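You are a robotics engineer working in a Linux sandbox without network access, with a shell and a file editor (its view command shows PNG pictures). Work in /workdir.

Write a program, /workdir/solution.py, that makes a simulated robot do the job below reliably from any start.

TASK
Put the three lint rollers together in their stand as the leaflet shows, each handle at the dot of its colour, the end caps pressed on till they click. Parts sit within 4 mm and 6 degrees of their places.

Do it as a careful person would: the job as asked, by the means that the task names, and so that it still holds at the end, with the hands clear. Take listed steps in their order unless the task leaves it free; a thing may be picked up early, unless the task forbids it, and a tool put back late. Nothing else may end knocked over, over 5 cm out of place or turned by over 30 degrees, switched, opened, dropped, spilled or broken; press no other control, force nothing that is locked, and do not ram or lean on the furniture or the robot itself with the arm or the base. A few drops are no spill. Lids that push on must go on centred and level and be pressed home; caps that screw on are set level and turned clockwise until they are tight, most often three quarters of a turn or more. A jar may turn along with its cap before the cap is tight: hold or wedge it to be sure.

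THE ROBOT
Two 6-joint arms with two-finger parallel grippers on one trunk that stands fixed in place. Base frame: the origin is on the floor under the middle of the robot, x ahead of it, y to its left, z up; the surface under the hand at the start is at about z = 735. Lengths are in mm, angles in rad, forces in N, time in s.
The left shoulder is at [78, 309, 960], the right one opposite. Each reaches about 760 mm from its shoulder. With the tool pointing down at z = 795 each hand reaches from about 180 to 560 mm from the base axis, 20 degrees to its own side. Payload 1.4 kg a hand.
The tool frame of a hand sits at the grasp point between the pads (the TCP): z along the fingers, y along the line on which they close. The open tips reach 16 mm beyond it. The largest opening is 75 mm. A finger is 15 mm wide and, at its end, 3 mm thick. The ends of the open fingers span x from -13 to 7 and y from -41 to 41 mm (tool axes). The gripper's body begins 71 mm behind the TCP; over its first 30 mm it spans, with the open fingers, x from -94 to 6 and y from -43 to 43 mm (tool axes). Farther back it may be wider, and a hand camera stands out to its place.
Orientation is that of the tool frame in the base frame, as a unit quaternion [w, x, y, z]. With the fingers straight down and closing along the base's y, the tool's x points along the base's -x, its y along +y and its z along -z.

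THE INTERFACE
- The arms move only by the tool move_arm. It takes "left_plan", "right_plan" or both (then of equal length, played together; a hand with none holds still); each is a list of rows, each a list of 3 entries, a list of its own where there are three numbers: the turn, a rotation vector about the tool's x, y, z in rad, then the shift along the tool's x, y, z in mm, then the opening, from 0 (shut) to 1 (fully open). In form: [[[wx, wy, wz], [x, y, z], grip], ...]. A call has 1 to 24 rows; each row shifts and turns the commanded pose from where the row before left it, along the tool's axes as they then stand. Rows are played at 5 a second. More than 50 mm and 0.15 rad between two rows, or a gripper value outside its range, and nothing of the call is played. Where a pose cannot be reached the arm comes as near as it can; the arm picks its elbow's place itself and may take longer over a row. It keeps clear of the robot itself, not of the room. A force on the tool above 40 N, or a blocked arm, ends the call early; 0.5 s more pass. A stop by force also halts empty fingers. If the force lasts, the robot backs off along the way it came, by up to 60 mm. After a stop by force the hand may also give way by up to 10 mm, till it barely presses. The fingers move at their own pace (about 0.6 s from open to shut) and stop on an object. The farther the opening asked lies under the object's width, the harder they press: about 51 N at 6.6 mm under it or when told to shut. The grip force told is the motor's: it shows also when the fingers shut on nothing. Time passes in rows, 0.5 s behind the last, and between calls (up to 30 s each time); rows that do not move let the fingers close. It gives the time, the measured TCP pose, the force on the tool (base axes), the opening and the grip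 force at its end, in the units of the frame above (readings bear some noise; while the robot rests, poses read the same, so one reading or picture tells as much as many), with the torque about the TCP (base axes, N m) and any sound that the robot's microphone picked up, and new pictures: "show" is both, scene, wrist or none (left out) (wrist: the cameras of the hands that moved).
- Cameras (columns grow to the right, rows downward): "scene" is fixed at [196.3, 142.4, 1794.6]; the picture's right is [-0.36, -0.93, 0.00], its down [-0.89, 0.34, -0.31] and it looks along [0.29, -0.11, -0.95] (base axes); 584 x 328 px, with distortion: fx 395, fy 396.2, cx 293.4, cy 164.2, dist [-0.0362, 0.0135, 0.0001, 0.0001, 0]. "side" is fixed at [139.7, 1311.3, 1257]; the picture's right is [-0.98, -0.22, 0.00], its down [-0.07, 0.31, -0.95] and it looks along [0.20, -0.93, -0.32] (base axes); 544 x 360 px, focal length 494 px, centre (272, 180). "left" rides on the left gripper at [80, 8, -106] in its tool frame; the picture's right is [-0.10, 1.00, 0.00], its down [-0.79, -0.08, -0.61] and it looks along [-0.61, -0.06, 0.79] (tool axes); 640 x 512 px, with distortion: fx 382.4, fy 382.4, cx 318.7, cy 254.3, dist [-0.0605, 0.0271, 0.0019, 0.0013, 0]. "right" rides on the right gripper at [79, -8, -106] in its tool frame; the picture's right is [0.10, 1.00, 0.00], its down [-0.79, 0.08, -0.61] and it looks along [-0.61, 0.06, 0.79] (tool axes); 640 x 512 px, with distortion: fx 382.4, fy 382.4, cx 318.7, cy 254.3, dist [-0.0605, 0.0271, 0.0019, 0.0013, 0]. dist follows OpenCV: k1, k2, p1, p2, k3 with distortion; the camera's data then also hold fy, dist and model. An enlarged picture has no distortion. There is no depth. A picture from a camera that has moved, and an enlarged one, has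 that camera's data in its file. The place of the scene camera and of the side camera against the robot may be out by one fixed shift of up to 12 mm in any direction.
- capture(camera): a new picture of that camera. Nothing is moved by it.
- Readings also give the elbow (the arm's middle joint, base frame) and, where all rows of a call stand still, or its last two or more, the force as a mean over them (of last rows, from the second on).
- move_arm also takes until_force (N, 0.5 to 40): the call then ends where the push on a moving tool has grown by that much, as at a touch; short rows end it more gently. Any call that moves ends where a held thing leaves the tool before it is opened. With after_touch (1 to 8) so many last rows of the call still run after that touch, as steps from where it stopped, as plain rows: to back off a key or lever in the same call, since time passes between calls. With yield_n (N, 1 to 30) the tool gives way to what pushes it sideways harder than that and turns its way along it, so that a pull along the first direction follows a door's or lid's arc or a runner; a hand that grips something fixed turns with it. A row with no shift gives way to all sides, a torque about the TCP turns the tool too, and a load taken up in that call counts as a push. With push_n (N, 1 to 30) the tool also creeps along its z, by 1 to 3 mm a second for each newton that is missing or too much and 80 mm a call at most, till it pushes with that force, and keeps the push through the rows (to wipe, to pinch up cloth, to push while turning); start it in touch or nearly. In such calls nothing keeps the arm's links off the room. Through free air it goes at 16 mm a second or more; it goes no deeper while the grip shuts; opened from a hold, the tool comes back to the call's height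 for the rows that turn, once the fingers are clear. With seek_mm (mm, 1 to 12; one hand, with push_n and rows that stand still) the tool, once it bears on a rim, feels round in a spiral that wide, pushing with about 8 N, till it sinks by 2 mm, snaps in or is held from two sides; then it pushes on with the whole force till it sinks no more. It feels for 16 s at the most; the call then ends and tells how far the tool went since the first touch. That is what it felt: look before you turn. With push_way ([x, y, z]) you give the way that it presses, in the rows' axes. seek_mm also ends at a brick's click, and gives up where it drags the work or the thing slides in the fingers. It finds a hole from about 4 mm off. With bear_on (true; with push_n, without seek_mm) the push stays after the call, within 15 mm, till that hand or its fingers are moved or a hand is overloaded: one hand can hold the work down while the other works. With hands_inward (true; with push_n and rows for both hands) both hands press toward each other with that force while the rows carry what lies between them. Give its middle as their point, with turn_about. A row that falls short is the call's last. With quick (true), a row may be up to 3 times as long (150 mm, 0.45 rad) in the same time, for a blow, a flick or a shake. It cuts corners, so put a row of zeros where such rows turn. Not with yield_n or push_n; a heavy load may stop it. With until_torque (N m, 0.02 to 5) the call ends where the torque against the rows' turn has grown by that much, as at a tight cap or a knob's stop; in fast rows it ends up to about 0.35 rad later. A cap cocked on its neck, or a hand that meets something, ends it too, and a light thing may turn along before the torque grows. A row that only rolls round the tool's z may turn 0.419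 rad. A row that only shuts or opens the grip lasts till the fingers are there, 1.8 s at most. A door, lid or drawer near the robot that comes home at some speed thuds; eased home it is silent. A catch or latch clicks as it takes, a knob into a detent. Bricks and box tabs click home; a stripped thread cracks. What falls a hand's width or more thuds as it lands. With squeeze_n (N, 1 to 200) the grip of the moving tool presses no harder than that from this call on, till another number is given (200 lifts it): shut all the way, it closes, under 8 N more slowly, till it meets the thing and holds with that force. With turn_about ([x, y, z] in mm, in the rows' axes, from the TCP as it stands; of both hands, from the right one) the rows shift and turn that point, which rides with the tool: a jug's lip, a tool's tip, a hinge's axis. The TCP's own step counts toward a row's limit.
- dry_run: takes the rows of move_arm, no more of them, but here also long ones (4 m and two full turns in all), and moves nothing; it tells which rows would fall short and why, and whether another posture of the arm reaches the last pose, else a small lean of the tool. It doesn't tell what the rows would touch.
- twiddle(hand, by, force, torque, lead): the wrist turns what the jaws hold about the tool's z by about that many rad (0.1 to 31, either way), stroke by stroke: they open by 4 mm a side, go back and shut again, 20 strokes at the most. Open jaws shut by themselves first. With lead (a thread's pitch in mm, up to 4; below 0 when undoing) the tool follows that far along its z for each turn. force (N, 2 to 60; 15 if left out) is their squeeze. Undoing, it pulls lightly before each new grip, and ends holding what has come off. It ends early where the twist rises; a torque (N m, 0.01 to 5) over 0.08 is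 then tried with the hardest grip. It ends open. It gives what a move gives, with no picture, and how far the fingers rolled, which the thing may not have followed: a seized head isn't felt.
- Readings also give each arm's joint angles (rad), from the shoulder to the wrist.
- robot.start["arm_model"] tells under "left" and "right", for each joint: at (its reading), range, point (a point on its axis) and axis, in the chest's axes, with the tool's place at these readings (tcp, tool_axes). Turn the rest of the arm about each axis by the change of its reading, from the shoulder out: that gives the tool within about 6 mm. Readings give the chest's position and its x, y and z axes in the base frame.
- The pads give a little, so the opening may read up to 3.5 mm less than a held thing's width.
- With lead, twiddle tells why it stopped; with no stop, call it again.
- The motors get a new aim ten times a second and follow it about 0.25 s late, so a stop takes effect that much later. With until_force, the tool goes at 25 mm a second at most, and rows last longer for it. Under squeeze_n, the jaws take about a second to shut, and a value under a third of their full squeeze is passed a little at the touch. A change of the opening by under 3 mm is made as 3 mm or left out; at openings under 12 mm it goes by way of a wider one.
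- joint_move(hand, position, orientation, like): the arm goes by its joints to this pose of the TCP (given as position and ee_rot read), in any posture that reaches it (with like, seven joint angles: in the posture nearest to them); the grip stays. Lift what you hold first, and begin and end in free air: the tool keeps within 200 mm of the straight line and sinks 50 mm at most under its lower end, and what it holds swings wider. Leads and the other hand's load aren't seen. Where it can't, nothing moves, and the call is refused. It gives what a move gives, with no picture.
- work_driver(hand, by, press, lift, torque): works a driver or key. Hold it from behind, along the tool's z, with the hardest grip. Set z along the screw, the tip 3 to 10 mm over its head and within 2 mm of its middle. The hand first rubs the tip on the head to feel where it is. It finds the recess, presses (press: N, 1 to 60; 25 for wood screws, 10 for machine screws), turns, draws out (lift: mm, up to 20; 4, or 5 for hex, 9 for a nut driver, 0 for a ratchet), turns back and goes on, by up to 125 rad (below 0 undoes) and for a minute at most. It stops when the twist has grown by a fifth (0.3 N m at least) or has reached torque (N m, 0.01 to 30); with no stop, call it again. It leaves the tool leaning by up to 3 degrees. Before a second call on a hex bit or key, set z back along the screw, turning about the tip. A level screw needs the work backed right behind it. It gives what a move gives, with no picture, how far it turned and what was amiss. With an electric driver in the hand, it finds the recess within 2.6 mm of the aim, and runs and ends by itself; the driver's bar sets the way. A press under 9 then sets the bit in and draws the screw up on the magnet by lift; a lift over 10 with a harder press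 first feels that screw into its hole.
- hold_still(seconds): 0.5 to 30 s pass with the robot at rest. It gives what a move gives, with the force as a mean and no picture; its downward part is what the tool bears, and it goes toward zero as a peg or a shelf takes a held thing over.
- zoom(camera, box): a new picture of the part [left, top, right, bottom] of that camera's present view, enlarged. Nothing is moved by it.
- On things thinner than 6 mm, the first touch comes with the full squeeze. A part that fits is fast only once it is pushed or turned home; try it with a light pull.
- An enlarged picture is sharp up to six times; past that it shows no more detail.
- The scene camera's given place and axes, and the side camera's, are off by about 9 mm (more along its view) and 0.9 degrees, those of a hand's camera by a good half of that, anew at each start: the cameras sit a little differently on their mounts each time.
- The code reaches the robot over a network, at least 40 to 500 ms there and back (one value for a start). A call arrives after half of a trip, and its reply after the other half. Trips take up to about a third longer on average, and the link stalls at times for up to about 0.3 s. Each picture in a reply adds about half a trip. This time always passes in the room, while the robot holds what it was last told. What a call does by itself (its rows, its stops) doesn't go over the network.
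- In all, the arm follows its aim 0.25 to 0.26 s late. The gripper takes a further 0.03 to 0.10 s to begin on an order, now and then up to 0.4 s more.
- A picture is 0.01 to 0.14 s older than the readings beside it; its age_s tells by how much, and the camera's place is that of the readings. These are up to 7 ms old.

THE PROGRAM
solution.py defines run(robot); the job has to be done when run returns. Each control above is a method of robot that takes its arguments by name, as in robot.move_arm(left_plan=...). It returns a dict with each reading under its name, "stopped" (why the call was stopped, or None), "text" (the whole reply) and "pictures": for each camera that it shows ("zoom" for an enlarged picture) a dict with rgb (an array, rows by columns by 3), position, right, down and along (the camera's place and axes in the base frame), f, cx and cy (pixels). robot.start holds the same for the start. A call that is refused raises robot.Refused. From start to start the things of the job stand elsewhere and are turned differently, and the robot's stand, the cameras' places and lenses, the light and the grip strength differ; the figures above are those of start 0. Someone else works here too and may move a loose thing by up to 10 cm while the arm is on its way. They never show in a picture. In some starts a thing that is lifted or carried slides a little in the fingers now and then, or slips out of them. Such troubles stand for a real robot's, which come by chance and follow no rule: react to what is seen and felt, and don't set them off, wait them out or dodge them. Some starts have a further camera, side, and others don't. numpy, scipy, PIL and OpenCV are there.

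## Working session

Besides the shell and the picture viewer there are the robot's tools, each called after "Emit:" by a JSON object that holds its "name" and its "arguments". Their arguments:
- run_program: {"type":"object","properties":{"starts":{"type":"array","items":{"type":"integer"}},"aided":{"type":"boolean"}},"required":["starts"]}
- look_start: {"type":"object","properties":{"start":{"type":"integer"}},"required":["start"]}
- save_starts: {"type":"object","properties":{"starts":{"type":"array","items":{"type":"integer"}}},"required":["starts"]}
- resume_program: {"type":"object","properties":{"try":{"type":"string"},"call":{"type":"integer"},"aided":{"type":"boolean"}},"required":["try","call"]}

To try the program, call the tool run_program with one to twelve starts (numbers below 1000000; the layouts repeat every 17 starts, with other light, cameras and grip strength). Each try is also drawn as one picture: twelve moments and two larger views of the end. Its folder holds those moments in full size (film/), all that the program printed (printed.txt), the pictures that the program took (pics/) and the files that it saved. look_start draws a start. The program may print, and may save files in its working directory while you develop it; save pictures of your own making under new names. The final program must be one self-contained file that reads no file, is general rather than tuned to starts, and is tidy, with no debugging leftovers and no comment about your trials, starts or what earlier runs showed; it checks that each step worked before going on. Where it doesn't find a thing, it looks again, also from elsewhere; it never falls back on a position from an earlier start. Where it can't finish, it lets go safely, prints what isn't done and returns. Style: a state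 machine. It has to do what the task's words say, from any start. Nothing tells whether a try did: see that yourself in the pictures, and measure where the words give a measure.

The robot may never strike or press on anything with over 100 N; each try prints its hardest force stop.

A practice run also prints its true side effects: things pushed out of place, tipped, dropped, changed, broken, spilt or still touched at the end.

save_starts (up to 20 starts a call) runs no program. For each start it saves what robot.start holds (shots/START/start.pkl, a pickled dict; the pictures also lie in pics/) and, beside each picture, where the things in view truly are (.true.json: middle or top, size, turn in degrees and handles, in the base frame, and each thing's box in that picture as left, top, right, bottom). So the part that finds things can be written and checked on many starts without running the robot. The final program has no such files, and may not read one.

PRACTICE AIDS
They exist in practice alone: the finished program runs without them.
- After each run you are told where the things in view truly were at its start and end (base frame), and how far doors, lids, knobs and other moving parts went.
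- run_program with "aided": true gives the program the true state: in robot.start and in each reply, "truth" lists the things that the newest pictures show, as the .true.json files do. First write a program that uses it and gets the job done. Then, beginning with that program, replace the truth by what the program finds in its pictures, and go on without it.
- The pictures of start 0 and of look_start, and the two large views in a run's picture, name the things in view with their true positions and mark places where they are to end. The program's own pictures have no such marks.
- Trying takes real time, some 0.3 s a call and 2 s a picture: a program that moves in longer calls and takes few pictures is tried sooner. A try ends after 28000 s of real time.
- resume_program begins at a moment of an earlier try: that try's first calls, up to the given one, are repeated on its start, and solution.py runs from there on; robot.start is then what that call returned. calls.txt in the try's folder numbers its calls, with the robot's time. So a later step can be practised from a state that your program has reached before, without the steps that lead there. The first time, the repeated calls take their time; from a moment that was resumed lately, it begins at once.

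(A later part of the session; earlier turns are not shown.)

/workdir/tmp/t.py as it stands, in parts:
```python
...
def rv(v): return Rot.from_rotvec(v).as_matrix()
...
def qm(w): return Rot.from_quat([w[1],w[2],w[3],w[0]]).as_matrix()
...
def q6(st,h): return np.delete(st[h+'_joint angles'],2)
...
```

Emit:
{"name": "run_program", "arguments": {"starts": [9,2,25], "aided": true}}

```text
start 9: the program ran to its end; ended at 404 s after 245 calls; force stops 0; side effects: none; picture: runs/004_start9/film.png
truly, at the start (base frame, mm): roller stand middle [443.0, 200.0, 758.0], turned -114.0 degrees; red roller handle middle [364.0, 452.0, 744.0], turned -92.0 degrees; roller spool middle [276.0, 213.0, 774.0], turned 118.0 degrees; sticky refill middle [479.0, 20.0, 772.0], turned -123.0 degrees; yellow roller handle middle [386.0, 512.0, 744.0], turned -92.0 degrees; roller spool middle [243.0, 12.0, 774.0], turned -140.0 degrees; sticky refill middle [409.0, 13.0, 772.0], turned 55.0 degrees; blue roller handle middle [328.0, 395.0, 744.0], turned -88.0 degrees; roller spool middle [318.0, 104.0, 774.0], turned 79.0 degrees; sticky refill middle [416.0, -137.0, 772.0], turned -139.0 degrees; roller end cap middle [248.0, 91.0, 741.0], turned 21.0 degrees; roller end cap middle [261.0, -56.0, 741.0], turned 144.0 degrees; roller end cap middle [379.0, -68.0, 741.0], turned -9.0 degrees; pot lid middle [325.0, -200.0, 740.0], turned -90.0 degrees; pot lid middle [400.0, -200.0, 740.0], turned -90.0 degrees; bottle cap middle [325.0, -270.0, 747.0], turned -90.0 degrees
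truly, at the end (base frame, mm): roller stand middle [443.0, 200.0, 758.0], turned -114.0 degrees; red roller handle middle [364.0, 452.0, 744.0], turned -92.0 degrees; roller spool middle [276.0, 213.0, 774.0], turned 118.0 degrees; sticky refill middle [479.0, 20.0, 772.0], turned -123.0 degrees; yellow roller handle middle [386.0, 512.0, 744.0], turned -92.0 degrees; roller spool middle [243.0, 12.0, 774.0], turned -140.0 degrees; sticky refill middle [409.0, 13.0, 772.0], turned 55.0 degrees; blue roller handle middle [328.0, 395.0, 744.0], turned -88.0 degrees; roller spool middle [318.0, 104.0, 774.0], turned 79.0 degrees; sticky refill middle [416.0, -137.0, 772.0], turned -139.0 degrees; roller end cap middle [248.0, 91.0, 741.0], turned 21.0 degrees; roller end cap middle [261.0, -56.0, 741.0], turned 144.0 degrees; roller end cap middle [379.0, -68.0, 741.0], turned -9.0 degrees; toothbrush handle middle [310.0, -560.0, 770.0], turned -90.0 degrees; night cream pot middle [305.0, -413.0, 750.0], turned -90.0 degrees; lip balm middle [305.0, -630.0, 766.0], turned -90.0 degrees
2.203, 0.538, 1.721, 0.34]
 left t 277.0 cmd [353. 200. 893.] err [ 0.  -0.6 -1.3] [-0.16  0.18  0.2 ] F [0.5, -0.7, -0.2] open 0.0 q [0.365, -0.005, 0.0, 2.203, 0.538, 1.721, 0.339]
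 left t 278.1 cmd [353. 200. 895.] err [-0.9 -0.6 -3.4] [-0.05  0.4   0.22] F [-1.5, -0.1, -0.7] open 0.0 q [0.365, -0.005, 0.0, 2.201, 0.543, 1.721, 0.34]
 left t 279.3 cmd [353. 200. 897.] err [-2.   0.3 -5.2] [0.04 0.76 0.36] F [-0.2, 0.1, -1.2] open 0.0 q [0.363, -0.005, 0.0, 2.201, 0.548, 1.721, 0.339]
 left t 280.4 cmd [353. 200. 899.] err [-2.5  0.9 -5.2] [0.06 0.76 0.25] F [0.7, -0.5, -1.1] open 0.0 q [0.363, -0.009, 0.0, 2.194, 0.562, 1.721, 0.339]
 left t 281.5 cmd [353. 200. 897.] err [-2.5  0.9 -3.4] [0.06 0.76 0.25] F [0.1, -0.6, 0.0] open 0.0 q [0.363, -0.009, 0.0, 2.194, 0.56, 1.721, 0.339]
 left t 282.7 cmd [353. 200. 895.] err [-2.5  0.9 -1.5] [0.04 0.76 0.36] F [0.5, -0.4, 0.0] open 0.0 q [0.363, -0.009, 0.0, 2.194, 0.56, 1.721, 0.339]
 left t 283.8 cmd [353. 200. 893.] err [-1.3  0.3  0.8] [0.04 0.63 0.36] F [-0.2, -1.3, 0.5] open 0.0 q [0.363, -0.009, 0.0, 2.194, 0.555, 1.721, 0.339]
 left t 284.9 cmd [353. 200. 891.] err [ 0.6 -1.   2.9] [-0.19  0.04  0.31] F [0.6, -0.3, 0.4] open 0.0 q [0.365, -0.009, 0.0, 2.196, 0.545, 1.721, 0.339]
 left t 286.0 cmd [353. 200. 889.] err [ 1.1 -0.7  4.3] [-0.3  -0.07  0.29] F [1.0, -0.4, 0.3] open 0.0 q [0.365, -0.007, 0.0, 2.199, 0.538, 1.721, 0.339]
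 left t 287.2 cmd [353. 200. 887.] err [ 0.7 -0.8  4.7] [-0.3  -0.18  0.29] F [-0.8, -0.4, 1.6] open 0.0 q [0.365, -0.007, 0.0, 2.206, 0.529, 1.721, 0.339]
 left t 288.3 cmd [353. 200. 885.] err [ 0.  -0.8  5.6] [-0.3  -0.18  0.29] F [-0.4, -0.5, 1.4] open 0.0 q [0.365, -0.007, 0.0, 2.211, 0.524, 1.721, 0.339]
 left t 289.4 cmd [353. 200. 883.] err [ 1.3 -0.9  6.1] [-0.41 -0.41  0.26] F [-0.3, -0.7, 0.4] open 0.0 q [0.365, -0.005, 0.0, 2.215, 0.513, 1.721, 0.339]
 left t 290.6 cmd [353. 200. 885.] err [ 1.3 -0.7  4.2] [-0.41 -0.41  0.26] F [0.4, -0.4, 0.9] open 0.0 q [0.363, -0.005, 0.0, 2.215, 0.513, 1.721, 0.339]
 left t 291.7 cmd [353. 200. 887.] err [ 1.2 -0.8  2.3] [-0.41 -0.41  0.26] F [-0.2, 0.0, -0.1] open 0.0 q [0.363, -0.005, 0.0, 2.215, 0.513, 1.721, 0.339]
 left t 292.8 cmd [353. 200. 889.] err [ 0.6 -0.3  0.1] [-0.3  -0.18  0.29] F [-0.8, 0.2, -0.9] open 0.0 q [0.363, -0.005, 0.0, 2.215, 0.518, 1.721, 0.339]
 left t 294.0 cmd [353. 200. 891.] err [ 0.  -0.2 -1.9] [-0.19  0.04  0.31] F [-0.4, 0.7, -0.4] open 0.0 q [0.363, -0.005, 0.0, 2.215, 0.52, 1.721, 0.339]

start 2: the program ran to its end; ended at 318 s after 239 calls; force stops 0; side effects: none; picture: runs/004_start2/film.png
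truly, at the start (base frame, mm): roller stand middle [557.0, 119.0, 758.0], turned -89.0 degrees; red roller handle middle [497.0, 352.0, 744.0], turned -92.0 degrees; roller spool middle [595.0, -44.0, 774.0], turned 9.0 degrees; sticky refill middle [537.0, -119.0, 772.0], turned 89.0 degrees; yellow roller handle middle [507.0, 415.0, 744.0], turned -95.0 degrees; roller spool middle [427.0, 141.0, 774.0], turned 32.0 degrees; sticky refill middle [368.0, -54.0, 772.0], turned -88.0 degrees; blue roller handle middle [528.0, 278.0, 744.0], turned -94.0 degrees; roller spool middle [387.0, 59.0, 774.0], turned -170.0 degrees; sticky refill middle [479.0, -183.0, 772.0], turned -22.0 degrees; roller end cap middle [477.0, -17.0, 741.0], turned -172.0 degrees; roller end cap middle [456.0, -93.0, 741.0], turned -105.0 degrees; roller end cap middle [379.0, -228.0, 741.0], turned -66.0 degrees; pot lid middle [425.0, -300.0, 740.0], turned -90.0 degrees; bottle cap middle [425.0, -370.0, 747.0], turned -90.0 degrees; pot lid middle [500.0, -300.0, 740.0], turned -90.0 degrees
truly, at the end (base frame, mm): roller stand middle [557.0, 119.0, 758.0], turned -89.0 degrees; red roller handle middle [497.0, 352.0, 744.0], turned -92.0 degrees; roller spool middle [595.0, -44.0, 774.0], turned 9.0 degrees; sticky refill middle [537.0, -119.0, 772.0], turned 89.0 degrees; yellow roller handle middle [507.0, 415.0, 744.0], turned -95.0 degrees; roller spool middle [427.0, 141.0, 774.0], turned 32.0 degrees; sticky refill middle [368.0, -54.0, 772.0], turned -88.0 degrees; blue roller handle middle [528.0, 278.0, 744.0], turned -94.0 degrees; roller spool middle [387.0, 59.0, 774.0], turned -170.0 degrees; sticky refill middle [479.0, -183.0, 772.0], turned -22.0 degrees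; roller end cap middle [477.0, -17.0, 741.0], turned -172.0 degrees; roller end cap middle [456.0, -93.0, 741.0], turned -105.0 degrees; roller end cap middle [379.0, -228.0, 741.0], turned -66.0 degrees; night cream pot middle [405.0, -513.0, 750.0], turned -90.0 degrees; bottle cap middle [425.0, -435.0, 747.0], turned -90.0 degrees; bottle cap middle [425.0, -370.0, 747.0], turned -90.0 degrees
0.496, 0.0, 1.567, 0.674, 1.761, 0.417]
 left t 216.8 cmd [467. 119. 893.] err [ 1.6 -2.7 -0.7] [-0.02 -0.54  0.11] F [-0.4, 0.1, -0.6] open 0.0 q [0.454, 0.496, 0.0, 1.567, 0.674, 1.761, 0.417]
 left t 217.6 cmd [467. 119. 895.] err [ 0.7 -2.6 -2.5] [ 0.09 -0.29  0.14] F [1.5, -0.8, -0.1] open 0.0 q [0.454, 0.496, 0.0, 1.567, 0.679, 1.761, 0.417]
 left t 218.4 cmd [467. 119. 897.] err [-0.4 -1.8 -4.8] [ 0.22 -0.07  0.05] F [-1.6, 0.8, -0.2] open 0.0 q [0.454, 0.496, 0.0, 1.566, 0.684, 1.761, 0.417]
 left t 219.3 cmd [467. 119. 899.] err [-1.5 -1.2 -6.7] [0.31 0.18 0.19] F [-1.1, -0.4, -0.9] open 0.0 q [0.454, 0.496, 0.0, 1.566, 0.689, 1.761, 0.417]
 left t 220.1 cmd [467. 119. 897.] err [-1.5 -1.2 -4.7] [0.31 0.18 0.19] F [0.2, 0.0, -0.9] open 0.0 q [0.454, 0.496, 0.0, 1.566, 0.689, 1.761, 0.417]
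 left t 220.9 cmd [467. 119. 895.] err [-1.4 -1.2 -2.9] [0.31 0.18 0.19] F [0.3, -0.7, -0.1] open 0.0 q [0.454, 0.496, 0.0, 1.566, 0.689, 1.761, 0.417]
 left t 221.8 cmd [467. 119. 893.] err [-1.3 -1.1 -1.1] [0.31 0.18 0.19] F [0.4, -0.7, -0.2] open 0.0 q [0.454, 0.496, 0.0, 1.566, 0.688, 1.761, 0.417]
 left t 222.6 cmd [467. 119. 891.] err [-0.3 -1.7  0.8] [0.2  0.04 0.16] F [0.4, -0.6, 0.1] open 0.0 q [0.454, 0.496, 0.0, 1.567, 0.684, 1.761, 0.417]
 left t 223.4 cmd [467. 119. 889.] err [ 0.1 -2.1  2.3] [ 0.2  -0.18  0.16] F [0.3, -0.2, -0.1] open 0.0 q [0.454, 0.496, 0.0, 1.569, 0.679, 1.761, 0.417]
 left t 224.3 cmd [467. 119. 887.] err [-0.2 -1.5  2.1] [ 0.09 -0.07  0.14] F [-0.3, -0.7, 0.6] open 0.0 q [0.454, 0.497, 0.0, 1.576, 0.67, 1.761, 0.415]
 left t 225.1 cmd [467. 119. 885.] err [ 0.4 -1.8  3.6] [ 0.09 -0.29  0.14] F [0.2, -0.5, 1.1] open 0.0 q [0.454, 0.497, 0.0, 1.58, 0.665, 1.761, 0.417]
 left t 225.9 cmd [467. 119. 883.] err [-0.1 -1.6  3.9] [ 0.09 -0.29  0.14] F [-0.2, -0.8, 1.6] open 0.0 q [0.454, 0.497, 0.0, 1.587, 0.656, 1.761, 0.417]
 left t 226.8 cmd [467. 119. 885.] err [-0.1 -1.5  2.1] [-0.02 -0.29  0.11] F [-0.6, 1.1, -0.6] open 0.0 q [0.452, 0.496, 0.0, 1.587, 0.658, 1.761, 0.415]
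 left t 227.6 cmd [467. 119. 887.] err [-0.1 -1.5  0.1] [ 0.09 -0.29  0.14] F [0.0, -0.5, 1.2] open 0.0 q [0.452, 0.496, 0.0, 1.587, 0.658, 1.761, 0.417]
 left t 228.5 cmd [467. 119. 889.] err [-0.1 -1.5 -1.8] [ 0.09 -0.29  0.14] F [-0.2, 0.3, -0.1] open 0.0 q [0.452, 0.496, 0.0, 1.587, 0.658, 1.761, 0.417]
 left t 229.3 cmd [467. 119. 891.] err [-0.9 -0.9 -3.6] [ 0.09 -0.18  0.14] F [-0.5, 0.8, -0.6] open 0.0 q [0.452, 0.496, 0.0, 1.587, 0.661, 1.761, 0.417]

start 25: the program ran to its end; ended at 362 s after 242 calls; force stops 0; side effects: none; picture: runs/004_start25/film.png
truly, at the start (base frame, mm): roller stand middle [480.0, 133.0, 758.0], turned -96.0 degrees; red roller handle middle [476.0, 358.0, 744.0], turned -92.0 degrees; roller spool middle [309.0, 314.0, 774.0], turned -113.0 degrees; sticky refill middle [378.0, 125.0, 772.0], turned 101.0 degrees; yellow roller handle middle [482.0, 424.0, 744.0], turned -90.0 degrees; roller spool middle [312.0, 58.0, 774.0], turned 55.0 degrees; sticky refill middle [493.0, -165.0, 772.0], turned -2.0 degrees; blue roller handle middle [457.0, 295.0, 744.0], turned -92.0 degrees; roller spool middle [319.0, -148.0, 774.0], turned -83.0 degrees; sticky refill middle [517.0, -81.0, 772.0], turned 2.0 degrees; roller end cap middle [383.0, -85.0, 741.0], turned 58.0 degrees; roller end cap middle [421.0, -199.0, 741.0], turned 80.0 degrees; roller end cap middle [297.0, -243.0, 741.0], turned -12.0 degrees; pot lid middle [375.0, -300.0, 740.0], turned -90.0 degrees; pot lid middle [450.0, -300.0, 740.0], turned -90.0 degrees; bottle cap middle [375.0, -370.0, 747.0], turned -90.0 degrees
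truly, at the end (base frame, mm): roller stand middle [480.0, 133.0, 758.0], turned -96.0 degrees; red roller handle middle [476.0, 358.0, 744.0], turned -92.0 degrees; roller spool middle [309.0, 314.0, 774.0], turned -113.0 degrees; sticky refill middle [378.0, 125.0, 772.0], turned 101.0 degrees; yellow roller handle middle [482.0, 424.0, 744.0], turned -90.0 degrees; roller spool middle [312.0, 58.0, 774.0], turned 55.0 degrees; sticky refill middle [493.0, -165.0, 772.0], turned -2.0 degrees; blue roller handle middle [457.0, 295.0, 744.0], turned -92.0 degrees; roller spool middle [319.0, -148.0, 774.0], turned -83.0 degrees; sticky refill middle [517.0, -81.0, 772.0], turned 2.0 degrees; roller end cap middle [383.0, -85.0, 741.0], turned 58.0 degrees; roller end cap middle [421.0, -199.0, 741.0], turned 80.0 degrees; roller end cap middle [297.0, -243.0, 741.0], turned -12.0 degrees; night cream pot middle [355.0, -513.0, 750.0], turned -90.0 degrees; bottle cap middle [375.0, -435.0, 747.0], turned -90.0 degrees; bottle cap middle [375.0, -370.0, 747.0], turned -90.0 degrees
.25] F [-0.1, -0.5, 0.0] open 0.0 q [0.513, 0.234, 0.0, 1.937, 0.588, 1.78, 0.475]
 left t 242.6 cmd [390. 133. 893.] err [ 0.  -2.2 -3.3] [0.06 0.18 0.25] F [0.5, -0.7, -1.2] open 0.0 q [0.513, 0.234, 0.0, 1.937, 0.588, 1.78, 0.476]
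 left t 243.6 cmd [390. 133. 895.] err [ 0.1 -2.1 -5.3] [0.06 0.18 0.25] F [0.9, -0.8, -0.3] open 0.0 q [0.513, 0.234, 0.0, 1.937, 0.588, 1.78, 0.475]
 left t 244.6 cmd [390. 133. 897.] err [-0.5 -1.6 -7.2] [0.2  0.4  0.16] F [-0.8, 0.2, -1.4] open 0.0 q [0.513, 0.234, 0.0, 1.937, 0.592, 1.78, 0.475]
 left t 245.6 cmd [390. 133. 899.] err [-1.4 -0.9 -8.9] [0.31 0.63 0.19] F [0.8, -0.4, -0.9] open 0.0 q [0.513, 0.234, 0.0, 1.936, 0.6, 1.78, 0.475]
 left t 246.6 cmd [390. 133. 897.] err [-1.5 -1.3 -6.9] [0.31 0.63 0.19] F [1.4, -1.5, 0.3] open 0.0 q [0.515, 0.234, 0.0, 1.936, 0.599, 1.78, 0.475]
 left t 247.6 cmd [390. 133. 895.] err [-1.3 -0.9 -5. ] [0.31 0.63 0.19] F [0.2, -0.7, -0.2] open 0.0 q [0.513, 0.234, 0.0, 1.936, 0.599, 1.78, 0.475]
 left t 248.6 cmd [390. 133. 893.] err [-1.3 -1.  -3. ] [0.31 0.63 0.19] F [0.6, -0.3, 0.0] open 0.0 q [0.513, 0.234, 0.0, 1.936, 0.599, 1.78, 0.475]
 left t 249.6 cmd [390. 133. 891.] err [-0.5 -1.4 -0.9] [0.2  0.4  0.16] F [0.6, 0.2, 0.5] open 0.0 q [0.513, 0.234, 0.0, 1.936, 0.595, 1.78, 0.475]
 left t 250.6 cmd [390. 133. 889.] err [ 0.  -1.7  0.6] [0.09 0.18 0.14] F [0.5, -0.3, 0.5] open 0.0 q [0.513, 0.234, 0.0, 1.937, 0.588, 1.78, 0.475]
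 left t 251.6 cmd [390. 133. 887.] err [-0.5 -1.3  0.5] [0.09 0.18 0.14] F [0.3, 0.0, 2.1] open 0.0 q [0.511, 0.234, 0.0, 1.948, 0.578, 1.78, 0.475]
 left t 252.5 cmd [390. 133. 885.] err [-0.4 -1.4  0.9] [0.06 0.04 0.25] F [0.4, -1.8, 1.2] open 0.0 q [0.513, 0.234, 0.0, 1.953, 0.571, 1.78, 0.475]
 left t 253.5 cmd [390. 133. 883.] err [ 0.3 -1.7  3.1] [-0.05 -0.07  0.22] F [0.3, -1.0, 0.1] open 0.0 q [0.513, 0.234, 0.0, 1.953, 0.567, 1.78, 0.475]
 left t 254.5 cmd [390. 133. 885.] err [ 0.3 -1.5  1.1] [-0.05 -0.07  0.22] F [0.8, 0.0, 1.0] open 0.0 q [0.511, 0.234, 0.0, 1.953, 0.567, 1.78, 0.475]
 left t 255.5 cmd [390. 133. 887.] err [ 0.  -1.8 -0.8] [-0.05 -0.07  0.22] F [0.1, -0.2, 0.5] open 0.0 q [0.513, 0.234, 0.0, 1.953, 0.567, 1.78, 0.475]
 left t 256.5 cmd [390. 133. 889.] err [ 0.3 -1.4 -2.8] [-0.05 -0.07  0.22] F [-0.5, 0.4, -0.9] open 0.0 q [0.511, 0.234, 0.0, 1.953, 0.567, 1.78, 0.475]
 left t 257.5 cmd [390. 133. 891.] err [-0.1 -1.3 -4.8] [-0.05  0.04  0.22] F [-1.8, 1.8, -0.8] open 0.0 q [0.511, 0.234, 0.0, 1.953, 0.571, 1.78, 0.475]
```

```bash
cd /workdir; ls runs; cut -c1-110 runs/004_start9/printed.txt
```

```text
002_start0
003_start0
004_start2
004_start25
004_start9
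 left t 239.6 cmd [353. 200. 891.] err [2.6 1.2 5.2] [ 0.14 -0.77 -0.09] F [0.5, -0.9, 2.5] open 0.0 q [0.361,
 left t 240.7 cmd [355. 200. 891.] err [0.2 1.8 2.7] [ 0.36 -0.29 -0.04] F [0.5, -0.1, -0.9] open 0.0 q [0.36,
 left t 241.8 cmd [357. 200. 891.] err [-2.2  2.1  1.2] [ 0.47  0.04 -0.01] F [-1.6, 0.0, -0.4] open 0.0 q [0.
 left t 243.0 cmd [359. 200. 891.] err [-3.9  2.4 -0.1] [0.58 0.18 0.01] F [-1.5, -0.7, -0.2] open 0.0 q [0.35
 left t 244.1 cmd [361. 200. 891.] err [-3.3  1.7 -0.2] [0.56 0.18 0.12] F [-1.1, 0.5, -0.1] open 0.0 q [0.356
 left t 245.2 cmd [359. 200. 891.] err [-1.3  1.6  0. ] [0.45 0.18 0.1 ] F [-1.2, 0.1, -0.1] open 0.0 q [0.356
 left t 246.4 cmd [357. 200. 891.] err [0.5 1.3 0.2] [0.45 0.18 0.1 ] F [0.9, -0.8, -0.3] open 0.0 q [0.358, 0
 left t 247.5 cmd [355. 200. 891.] err [2.2 1.1 0.3] [ 0.47  0.18 -0.01] F [1.9, -0.2, -0.8] open 0.0 q [0.36,
 left t 248.6 cmd [353. 200. 891.] err [1.6 1.6 0. ] [0.58 0.18 0.01] F [2.3, -1.0, -0.4] open 0.0 q [0.36, 0.
 left t 249.8 cmd [351. 200. 891.] err [2.3 1.  0.2] [ 0.47  0.29 -0.01] F [1.4, -0.5, -0.1] open 0.0 q [0.363
 left t 250.9 cmd [349. 200. 891.] err [2.3 1.9 0. ] [ 0.47  0.29 -0.01] F [1.4, -0.3, 0.1] open 0.0 q [0.363,
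 left t 252.0 cmd [347. 200. 891.] err [1.7 2.5 0. ] [0.45 0.29 0.1 ] F [1.6, -1.3, 0.2] open 0.0 q [0.365, -0
 left t 253.2 cmd [345. 200. 891.] err [2.4 2.4 0. ] [0.34 0.29 0.07] F [2.3, -1.3, 0.0] open 0.0 q [0.367, -0
 left t 254.3 cmd [347. 200. 891.] err [ 0.5  2.3 -0.3] [0.34 0.29 0.07] F [-0.7, 0.7, -0.4] open 0.0 q [0.367
 left t 255.4 cmd [349. 200. 891.] err [-1.4  2.7 -0.4] [0.34 0.29 0.07] F [-0.8, 0.1, -0.3] open 0.0 q [0.365
 left t 256.6 cmd [351. 200. 891.] err [-3.3  2.9 -0.4] [0.31 0.4  0.19] F [-1.2, 0.2, 0.0] open 0.0 q [0.363,
 left t 257.7 cmd [353. 200. 891.] err [-3.   2.2  0.5] [0.31 0.18 0.19] F [-0.9, 0.4, -0.1] open 0.0 q [0.363
 left t 258.9 cmd [353. 202. 891.] err [-2.6  1.3  0.6] [0.29 0.18 0.3 ] F [-2.0, 0.5, 0.2] open 0.0 q [0.36, 
 left t 260.0 cmd [353. 204. 891.] err [-2.2  0.4  0.3] [0.26 0.18 0.41] F [-0.7, -0.6, 0.2] open 0.0 q [0.354
 left t 261.1 cmd [353. 206. 891.] err [-2.   0.3  0.4] [0.12 0.18 0.5 ] F [-0.2, -0.7, 0.8] open 0.0 q [0.347
 left t 262.2 cmd [353. 208. 891.] err [-1.3  0.3  0.3] [0.12 0.29 0.5 ] F [0.5, -0.9, 1.0] open 0.0 q [0.34, 
 left t 263.4 cmd [353. 206. 891.] err [-1.6  1.1  0.3] [0.29 0.29 0.3 ] F [-0.5, 0.5, 0.1] open 0.0 q [0.346,
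 left t 264.5 cmd [353. 204. 891.] err [-1.6  2.7  0.3] [0.29 0.29 0.3 ] F [-0.2, 1.0, -0.3] open 0.0 q [0.346
 left t 265.7 cmd [353. 202. 891.] err [-1.7  3.5  0.4] [0.31 0.29 0.19] F [-1.1, 1.2, 0.8] open 0.0 q [0.349,
 left t 266.8 cmd [353. 200. 891.] err [-2.2  3.7 -0.1] [0.22 0.4  0.05] F [-1.8, 2.7, -0.4] open 0.0 q [0.356
 left t 268.0 cmd [353. 198. 891.] err [-2.6  2.8  0. ] [ 0.14  0.4  -0.09] F [-0.7, 0.0, -0.8] open 0.0 q [0.
 left t 269.1 cmd [353. 196. 891.] err [-2.3  2.5 -0.4] [ 0.05  0.4  -0.22] F [-1.4, 1.3, -0.4] open 0.0 q [0.
 left t 270.2 cmd [353. 194. 891.] err [-2.2  2.  -0.8] [-0.06  0.51 -0.25] F [-1.0, 1.3, -0.7] open 0.0 q [0.
 left t 271.3 cmd [353. 192. 891.] err [-1.8  2.   0.1] [-0.17  0.29 -0.27] F [-1.9, 2.4, -0.1] open 0.0 q [0.
 left t 272.5 cmd [353. 194. 891.] err [-1.8  0.   0.2] [-0.29  0.29 -0.3 ] F [-1.2, 0.5, -0.5] open 0.0 q [0.
 left t 273.6 cmd [353. 196. 891.] err [-1.  -0.8  0.3] [-0.31  0.29 -0.19] F [0.0, 0.4, 0.2] open 0.0 q [0.37
 left t 274.7 cmd [353. 198. 891.] err [-1.  -2.   0.5] [-0.22  0.18 -0.05] F [0.1, -0.3, 0.1] open 0.0 q [0.3
 left t 275.9 cmd [353. 200. 891.] err [-0.1 -1.1  0.5] [-0.16  0.18  0.2 ] F [0.0, 0.0, -0.5] open 0.0 q [0.3
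 left t 277.0 cmd [353. 200. 893.] err [ 0.  -0.6 -1.3] [-0.16  0.18  0.2 ] F [0.5, -0.7, -0.2] open 0.0 q [0.
 left t 278.1 cmd [353. 200. 895.] err [-0.9 -0.6 -3.4] [-0.05  0.4   0.22] F [-1.5, -0.1, -0.7] open 0.0 q [0
 left t 279.3 cmd [353. 200. 897.] err [-2.   0.3 -5.2] [0.04 0.76 0.36] F [-0.2, 0.1, -1.2] open 0.0 q [0.363
 left t 280.4 cmd [353. 200. 899.] err [-2.5  0.9 -5.2] [0.06 0.76 0.25] F [0.7, -0.5, -1.1] open 0.0 q [0.363
 left t 281.5 cmd [353. 200. 897.] err [-2.5  0.9 -3.4] [0.06 0.76 0.25] F [0.1, -0.6, 0.0] open 0.0 q [0.363,
 left t 282.7 cmd [353. 200. 895.] err [-2.5  0.9 -1.5] [0.04 0.76 0.36] F [0.5, -0.4, 0.0] open 0.0 q [0.363,
 left t 283.8 cmd [353. 200. 893.] err [-1.3  0.3  0.8] [0.04 0.63 0.36] F [-0.2, -1.3, 0.5] open 0.0 q [0.363
 left t 284.9 cmd [353. 200. 891.] err [ 0.6 -1.   2.9] [-0.19  0.04  0.31] F [0.6, -0.3, 0.4] open 0.0 q [0.3
 left t 286.0 cmd [353. 200. 889.] err [ 1.1 -0.7  4.3] [-0.3  -0.07  0.29] F [1.0, -0.4, 0.3] open 0.0 q [0.3
 left t 287.2 cmd [353. 200. 887.] err [ 0.7 -0.8  4.7] [-0.3  -0.18  0.29] F [-0.8, -0.4, 1.6] open 0.0 q [0.
 left t 288.3 cmd [353. 200. 885.] err [ 0.  -0.8  5.6] [-0.3  -0.18  0.29] F [-0.4, -0.5, 1.4] open 0.0 q [0.
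 left t 289.4 cmd [353. 200. 883.] err [ 1.3 -0.9  6.1] [-0.41 -0.41  0.26] F [-0.3, -0.7, 0.4] open 0.0 q [0.
 left t 290.6 cmd [353. 200. 885.] err [ 1.3 -0.7  4.2] [-0.41 -0.41  0.26] F [0.4, -0.4, 0.9] open 0.0 q [0.3
 left t 291.7 cmd [353. 200. 887.] err [ 1.2 -0.8  2.3] [-0.41 -0.41  0.26] F [-0.2, 0.0, -0.1] open 0.0 q [0.
 left t 292.8 cmd [353. 200. 889.] err [ 0.6 -0.3  0.1] [-0.3  -0.18  0.29] F [-0.8, 0.2, -0.9] open 0.0 q [0.
 left t 294.0 cmd [353. 200. 891.] err [ 0.  -0.2 -1.9] [-0.19  0.04  0.31] F [-0.4, 0.7, -0.4] open 0.0 q [0.
```

```bash
cd /workdir; ls -la runs/004_start9 dev; cat > dev/vis0.py <<'EOF'
from scipy import ndimage
def pose(R=np.eye(3), p=(0,0,0)):
    T=np.eye(4);T[:3,:3]=R;T[:3,3]=p;return T
def inv(T): return pose(T[:3,:3].T,-T[:3,:3].T@T[:3,3])
def app(T,X): return np.asarray(X)@T[:3,:3].T+T[:3,3]
def tw(x): return pose(rv(x[3:6]),x[:3])
class View:
    def __init__(s,pic):
        s.rgb=pic['rgb'];s.h,s.w=s.rgb.shape[:2]
        s.f=np.array([pic['f'],pic.get('fy') or pic['f']]);s.c=np.array([pic['cx'],pic['cy']])
        s.dist=np.array(pic.get('dist') or [0]*5,float)
        U,_,V=np.linalg.svd(np.array([pic['right'],pic['down'],pic['along']]).T)
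        s.T=pose(U@V,pic['position'])
        s.img=cv2.GaussianBlur(s.rgb.astype(np.float32),(0,0),.8)
    def px(s,X):
        z=np.maximum(X[...,2],1.);x=np.clip(X[...,0]/z,-1.5,1.5);y=np.clip(X[...,1]/z,-1.5,1.5)
        k1,k2,p1,p2,k3=s.dist;r=x*x+y*y;k=1+r*(k1+r*(k2+r*k3))
        return np.stack([x*k+2*p1*x*y+p2*(r+2*x*x),y*k+p1*(r+2*y*y)+2*p2*x*y],-1)*s.f+s.c
    def inside(s,u,m=3): return (u[...,0]>m)&(u[...,0]<s.w-1-m)&(u[...,1]>m)&(u[...,1]<s.h-1-m)
    def at(s,u): 
        m=u.reshape(len(u),-1,2).astype(np.float32)
        return cv2.remap(s.img,m,None,cv2.INTER_LINEAR,borderMode=cv2.BORDER_REPLICATE).reshape(u.shape[:-1]+(3,))
    def profile(s,u,n,half):
        d=np.arange(-half-1,half+2.);t=np.stack([-n[:,1],n[:,0]],-1)
        c=sum(s.at(u[:,None]+n[:,None]*d[None,:,None]+k*t[:,None]) for k in(-1.5,0,1.5))/3
        return np.linalg.norm(c[:,2:]-c[:,:-2],axis=-1)/2
def seg(a,b,step=4):
    a,b=np.array(a,float),np.array(b,float);n=max(2,int(np.linalg.norm(b-a)/step))
    return a+(b-a)*((np.arange(n)+.5)/n)[:,None],np.tile((b-a)/np.linalg.norm(b-a),(n,1))
def ring(c,r,n=24):
    a=(np.arange(n)+.5)*2*np.pi/n
    return np.array(c)+r*np.stack([np.cos(a),np.sin(a),0*a],-1),np.stack([-np.sin(a),np.cos(a),0*a],-1)
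def cat(L): return np.concatenate([l[0] for l in L]),np.concatenate([l[1] for l in L])
def stand_edges(c,D=(110,42,72,8,14,10,-26,8)):
    a,b,s,sy,sa,sb,dy,dr=D;E=[]
    for k in(-1,1):
        E+=[seg([-a,k*b,46],[a,k*b,46],7),seg([k*a,-b,46],[k*a,b,46],5)]
    for x in(-s,0,s):
        E.append(ring([x,dy,46],dr))
        for k in(-1,1):
            E+=[seg([x-sa+3,sy+k*sb,46],[x+sa-3,sy+k*sb,46],3),seg([x+k*sa,sy-sb+3,46],[x+k*sa,sy+sb-3,46],3)]
    return cat(E)
def measure(v,T,X,D,half,sig):
    Xc=app(T,X);u=v.px(Xc);t=v.px(Xc+.2*D@T[:3,:3].T)-u;t/=np.linalg.norm(t,axis=1,keepdims=True)+1e-9
    n=np.stack([t[:,1],-t[:,0]],-1);S=v.profile(u,n,half);d=np.arange(-half,half+1.)
    pk=np.zeros_like(S,bool);pk[:,1:-1]=(S[:,1:-1]>=S[:,:-2])&(S[:,1:-1]>S[:,2:])
    sc=pk*np.minimum(S,15+.2*S)*np.exp(-.5*(d/sig)**2);k=np.clip(sc.argmax(1),1,2*half-1);i=np.arange(len(k))
    a,b,c=S[i,k-1],S[i,k],S[i,k+1];off=d[k]+np.clip(.5*(a-c)/np.minimum(a-2*b+c,-1e-6),-.5,.5)
    w=np.clip((b-1.5)/5,0,1)*(sc.max(1)>0)*v.inside(u)*v.inside(u+n*off[:,None])
    return u+n*off[:,None],n,w
def shift_search(v,T,X,D,R=60):
    Xc=app(T,X);u=v.px(Xc);t=v.px(Xc+.2*D@T[:3,:3].T)-u;t/=np.linalg.norm(t,axis=1,keepdims=True)+1e-9
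    g=cv2.GaussianBlur(v.img,(0,0),1.5);gx=cv2.Sobel(g,-1,1,0)/8;gy=cv2.Sobel(g,-1,0,1)/8
    b=np.round(np.arctan2(t[:,0],-t[:,1])/np.pi*8).astype(int)%8;acc=np.zeros((2*R+1,2*R+1))
    ok=v.inside(u)
    for k in range(8):
        a=k*np.pi/8;m=np.linalg.norm(gx*np.cos(a)+gy*np.sin(a),axis=-1)-np.linalg.norm(-gx*np.sin(a)+gy*np.cos(a),axis=-1)
        m=np.pad(cv2.GaussianBlur(np.clip(m,0,6),(0,0),2),R)
        for x,y in np.round(u[ok&(b==k)]).astype(int): acc+=m[y:y+2*R+1,x:x+2*R+1]
    y,x=np.unravel_index(acc.argmax(),acc.shape);return np.array([x-R,y-R])
def draw(v,T,X,im=None,col=(0,255,0)):
    im=v.rgb.copy() if im is None else im
    for p in v.px(app(T,X)): cv2.circle(im,(int(p[0]*8),int(p[1]*8)),8,col,-1,cv2.LINE_AA,3)
    return im
EOF
cat dev/base0.py dev/kin0.py dev/vis0.py - > tmp/t.py <<'EOF'
import sys
from scipy.optimize import least_squares
def fit_stand(v,T0,fing=True):
    X,D=stand_edges(None)
    sh=shift_search(v,T0,X,D,70 if fing else 60)
    T=pose(rv([-sh[1]/v.f[0],sh[0]/v.f[0],0]))@T0
    for half,sig in[(14,8),(10,5),(8,4),(6,3),(4,2),(3,1.5),(3,1.2)]:
        m,n,w=measure(v,T,X,D,half,sig)
        if fing: 
            u=v.px(app(T,X));w=w*~((u[:,1]>190)&(np.abs(u[:,0]-312)<15+(u[:,1]-190)*.62)|(u[:,1]>420))
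        f=lambda x:np.r_[w*((v.px(app(T@tw(x),X))-m)*n).sum(1),x[:3]/30,x[3:]/.1]
        r=least_squares(f,np.zeros(6),loss='cauchy',f_scale=sig/3,x_scale=[1,1,1,.01,.01,.01]);T=T@tw(r.x)
    e=np.abs(r.fun[:-6])[w>.5];J=r.jac;sd=np.sqrt(np.diag(np.linalg.inv(J.T@J)))*.3
    return T,np.mean(e<.7),np.median(e),(w>.5).sum(),sd
for run in sys.argv[1:]:
    L=pickle.load(open(f'runs/{run}/log.pkl','rb'));out=[];ims=[]
    t=[t for t in L[0]['truth'] if t['name']=='roller stand'][0]
    TS=pose(rv([0,0,np.radians(t['yaw'])]),[*t['centre'][:2],735])
    for l in L:
        if l['tag'] not in('cal','step'): continue
        v=View(l['pic']);T,fr,med,n,sd=fit_stand(v,inv(v.T)@TS)
        out.append(dict(h=l['cam'],tag=l['tag'],Tc=TS@inv(T),Tn=v.T,q=q6(l['state'],l['cam']),qa=l.get('qa'),qb=l['qb'],fr=fr,med=med,n=n,sd=sd,tcp=pose(qm(l['state'][l['cam']+'_ee_rot']),l['state'][l['cam']+'_position'])))
        if len(ims)<6: ims.append(draw(v,T,stand_edges(None)[0],draw(v,inv(v.T)@TS,stand_edges(None)[0],col=(255,0,0))))
    print(run,np.array([o['fr'] for o in out if o['tag']=='cal']),np.median([o['med'] for o in out]),np.median([o['sd'] for o in out],0)*[1,1,1,57,57,57])
    pickle.dump(out,open(f'tmp/cal_{run}.pkl','wb'))
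cv2.imwrite('tmp/m.png',np.vstack([np.hstack(ims[:3]),np.hstack(ims[3:])])[...,::-1])
EOF
python3 tmp/t.py 004_start9 004_start2 004_start25
```

```text
dev:
total 32
drwxr-xr-x 2 agent agent 4096 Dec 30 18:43 .
drwxr-xr-x 8 agent agent 4096 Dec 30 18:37 ..
-rw-r--r-- 1 agent agent 2465 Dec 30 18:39 base0.py
-rw-r--r-- 1 agent agent 1564 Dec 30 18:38 k0.py
-rw-r--r-- 1 agent agent 1690 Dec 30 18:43 kin0.py
-rw-r--r-- 1 agent agent  956 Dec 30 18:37 lst.py
-rw-r--r-- 1 agent agent  875 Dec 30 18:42 m1.py
-rw-r--r-- 1 agent agent  741 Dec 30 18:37 mont.py

runs/004_start9:
total 109884
drwxr-xr-x 4 agent agent      4096 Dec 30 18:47 .
drwxr-xr-x 7 agent agent      4096 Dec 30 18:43 ..
-rw-r--r-- 1 agent agent      4880 Jan  1  1970 calls.txt
drwxr-xr-x 2 agent agent      4096 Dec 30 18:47 film
-rw-r--r-- 1 agent agent   1385384 Jan  1  1970 film.png
-rw-r--r-- 1 agent agent 111083061 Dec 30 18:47 log.pkl
drwxr-xr-x 2 agent agent     12288 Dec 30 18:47 pics
-rw-r--r-- 1 agent agent      7505 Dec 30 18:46 printed.txt
-rw-r--r-- 1 agent agent      5868 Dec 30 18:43 solution.pyTraceback (most recent call last):
  File "/workdir/tmp/t.py", line 158, in <module>
    v=View(l['pic']);T,fr,med,n,sd=fit_stand(v,inv(v.T)@TS)
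  File "/workdir/tmp/t.py", line 84, in __init__
    s.dist=np.array(pic.get('dist') or [0]*5,float)
                    ^^^^^^^^^^^^^^^^^^^^^^^^
ValueError: The truth value of an array with more than one element is ambiguous. Use a.any() or a.all()
```

View /workdir/tmp/m.png

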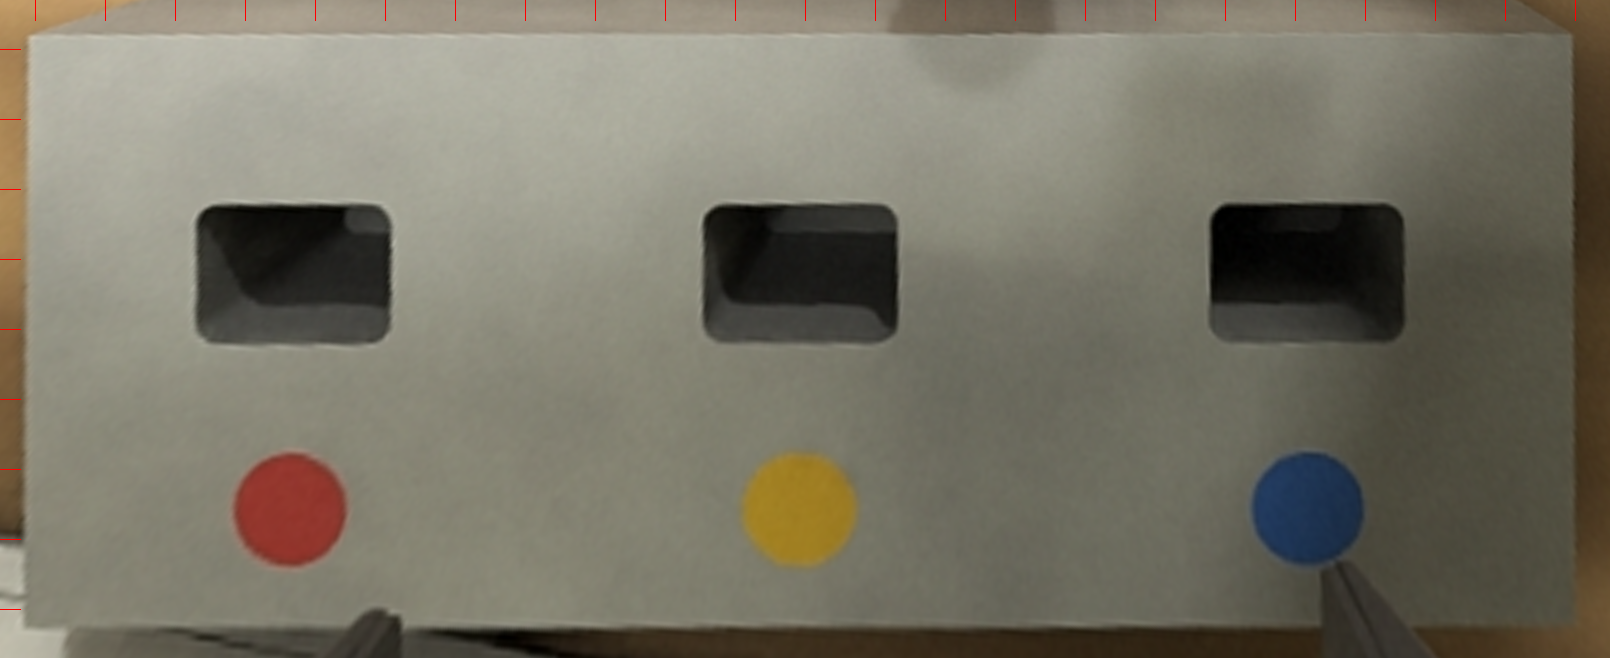

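```bash
cd /workdir; df -h . | tail -1; sed -i "s/np.array(pic.get('dist') or \[0\]\*5,float)/np.array(pic.get('dist',[0]*5),float)/" dev/vis0.py tmp/t.py; cp tmp/t.py dev/calfit.py; time python3 tmp/t.py 004_start9 004_start2 004_start25
```

```text
/dev/vda        252G  1.9G   80G   3% /
004_start9 [0.83 0.46 0.63 0.48 0.76 0.47 0.84 0.59 0.81 0.85 0.77 0.5  0.82 0.82 0.37 0.45 0.4  0.43 0.55 0.81 0.49 0.56 0.51 0.73 0.66 0.75 0.43 0.47 0.42 0.79 0.53 0.56 0.4  0.42 0.59 0.84 0.59 0.44 0.81
 0.74 0.73 0.68 0.8  0.74 0.81 0.83 0.76 0.93 0.83 0.85 0.79 0.76 0.73 0.8  0.76 0.87 0.71 0.75 0.73 0.83] 0.6378231220172629 [0.11 0.25 0.19 0.18 0.12 0.12]
004_start2 [0.52 0.63 0.88 0.78 0.9  0.82 0.83 0.85 0.52 0.7  0.89 0.51 0.58 0.77 0.88 0.87 0.83 0.85 0.56 0.62 0.8  0.71 0.85 0.81 0.9  0.85 0.85 0.55 0.83 0.8  0.76 0.85 0.85 0.9  0.73 0.79 0.81 0.57 0.76
 0.87 0.89 0.81 0.82 0.82 0.8  0.89 0.86 0.85 0.94 0.85 0.83 0.77 0.78 0.87 0.82 0.82 0.81 0.84 0.72 0.87] 0.29693892060892957 [0.04 0.14 0.08 0.09 0.06 0.08]
004_start25 [0.84 0.79 0.78 0.76 0.77 0.77 0.8  0.85 0.74 0.63 0.82 0.78 0.78 0.82 0.75 0.73 0.67 0.66 0.72 0.75 0.8  0.8  0.76 0.77 0.82 0.78 0.75 0.76 0.74 0.81 0.8  0.75 0.78 0.84 0.73 0.88 0.81 0.77 0.77
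 0.76 0.5  0.5  0.82 0.91 0.74 0.72 0.71 0.69 0.71 0.7  0.72 0.77 0.74 0.68 0.83 0.69 0.87 0.71 0.75 0.84] 0.31852399836522377 [0.05 0.15 0.09 0.1  0.07 0.09]
real	1m9.582s
user	1m2.341s
sys	0m6.986s
```

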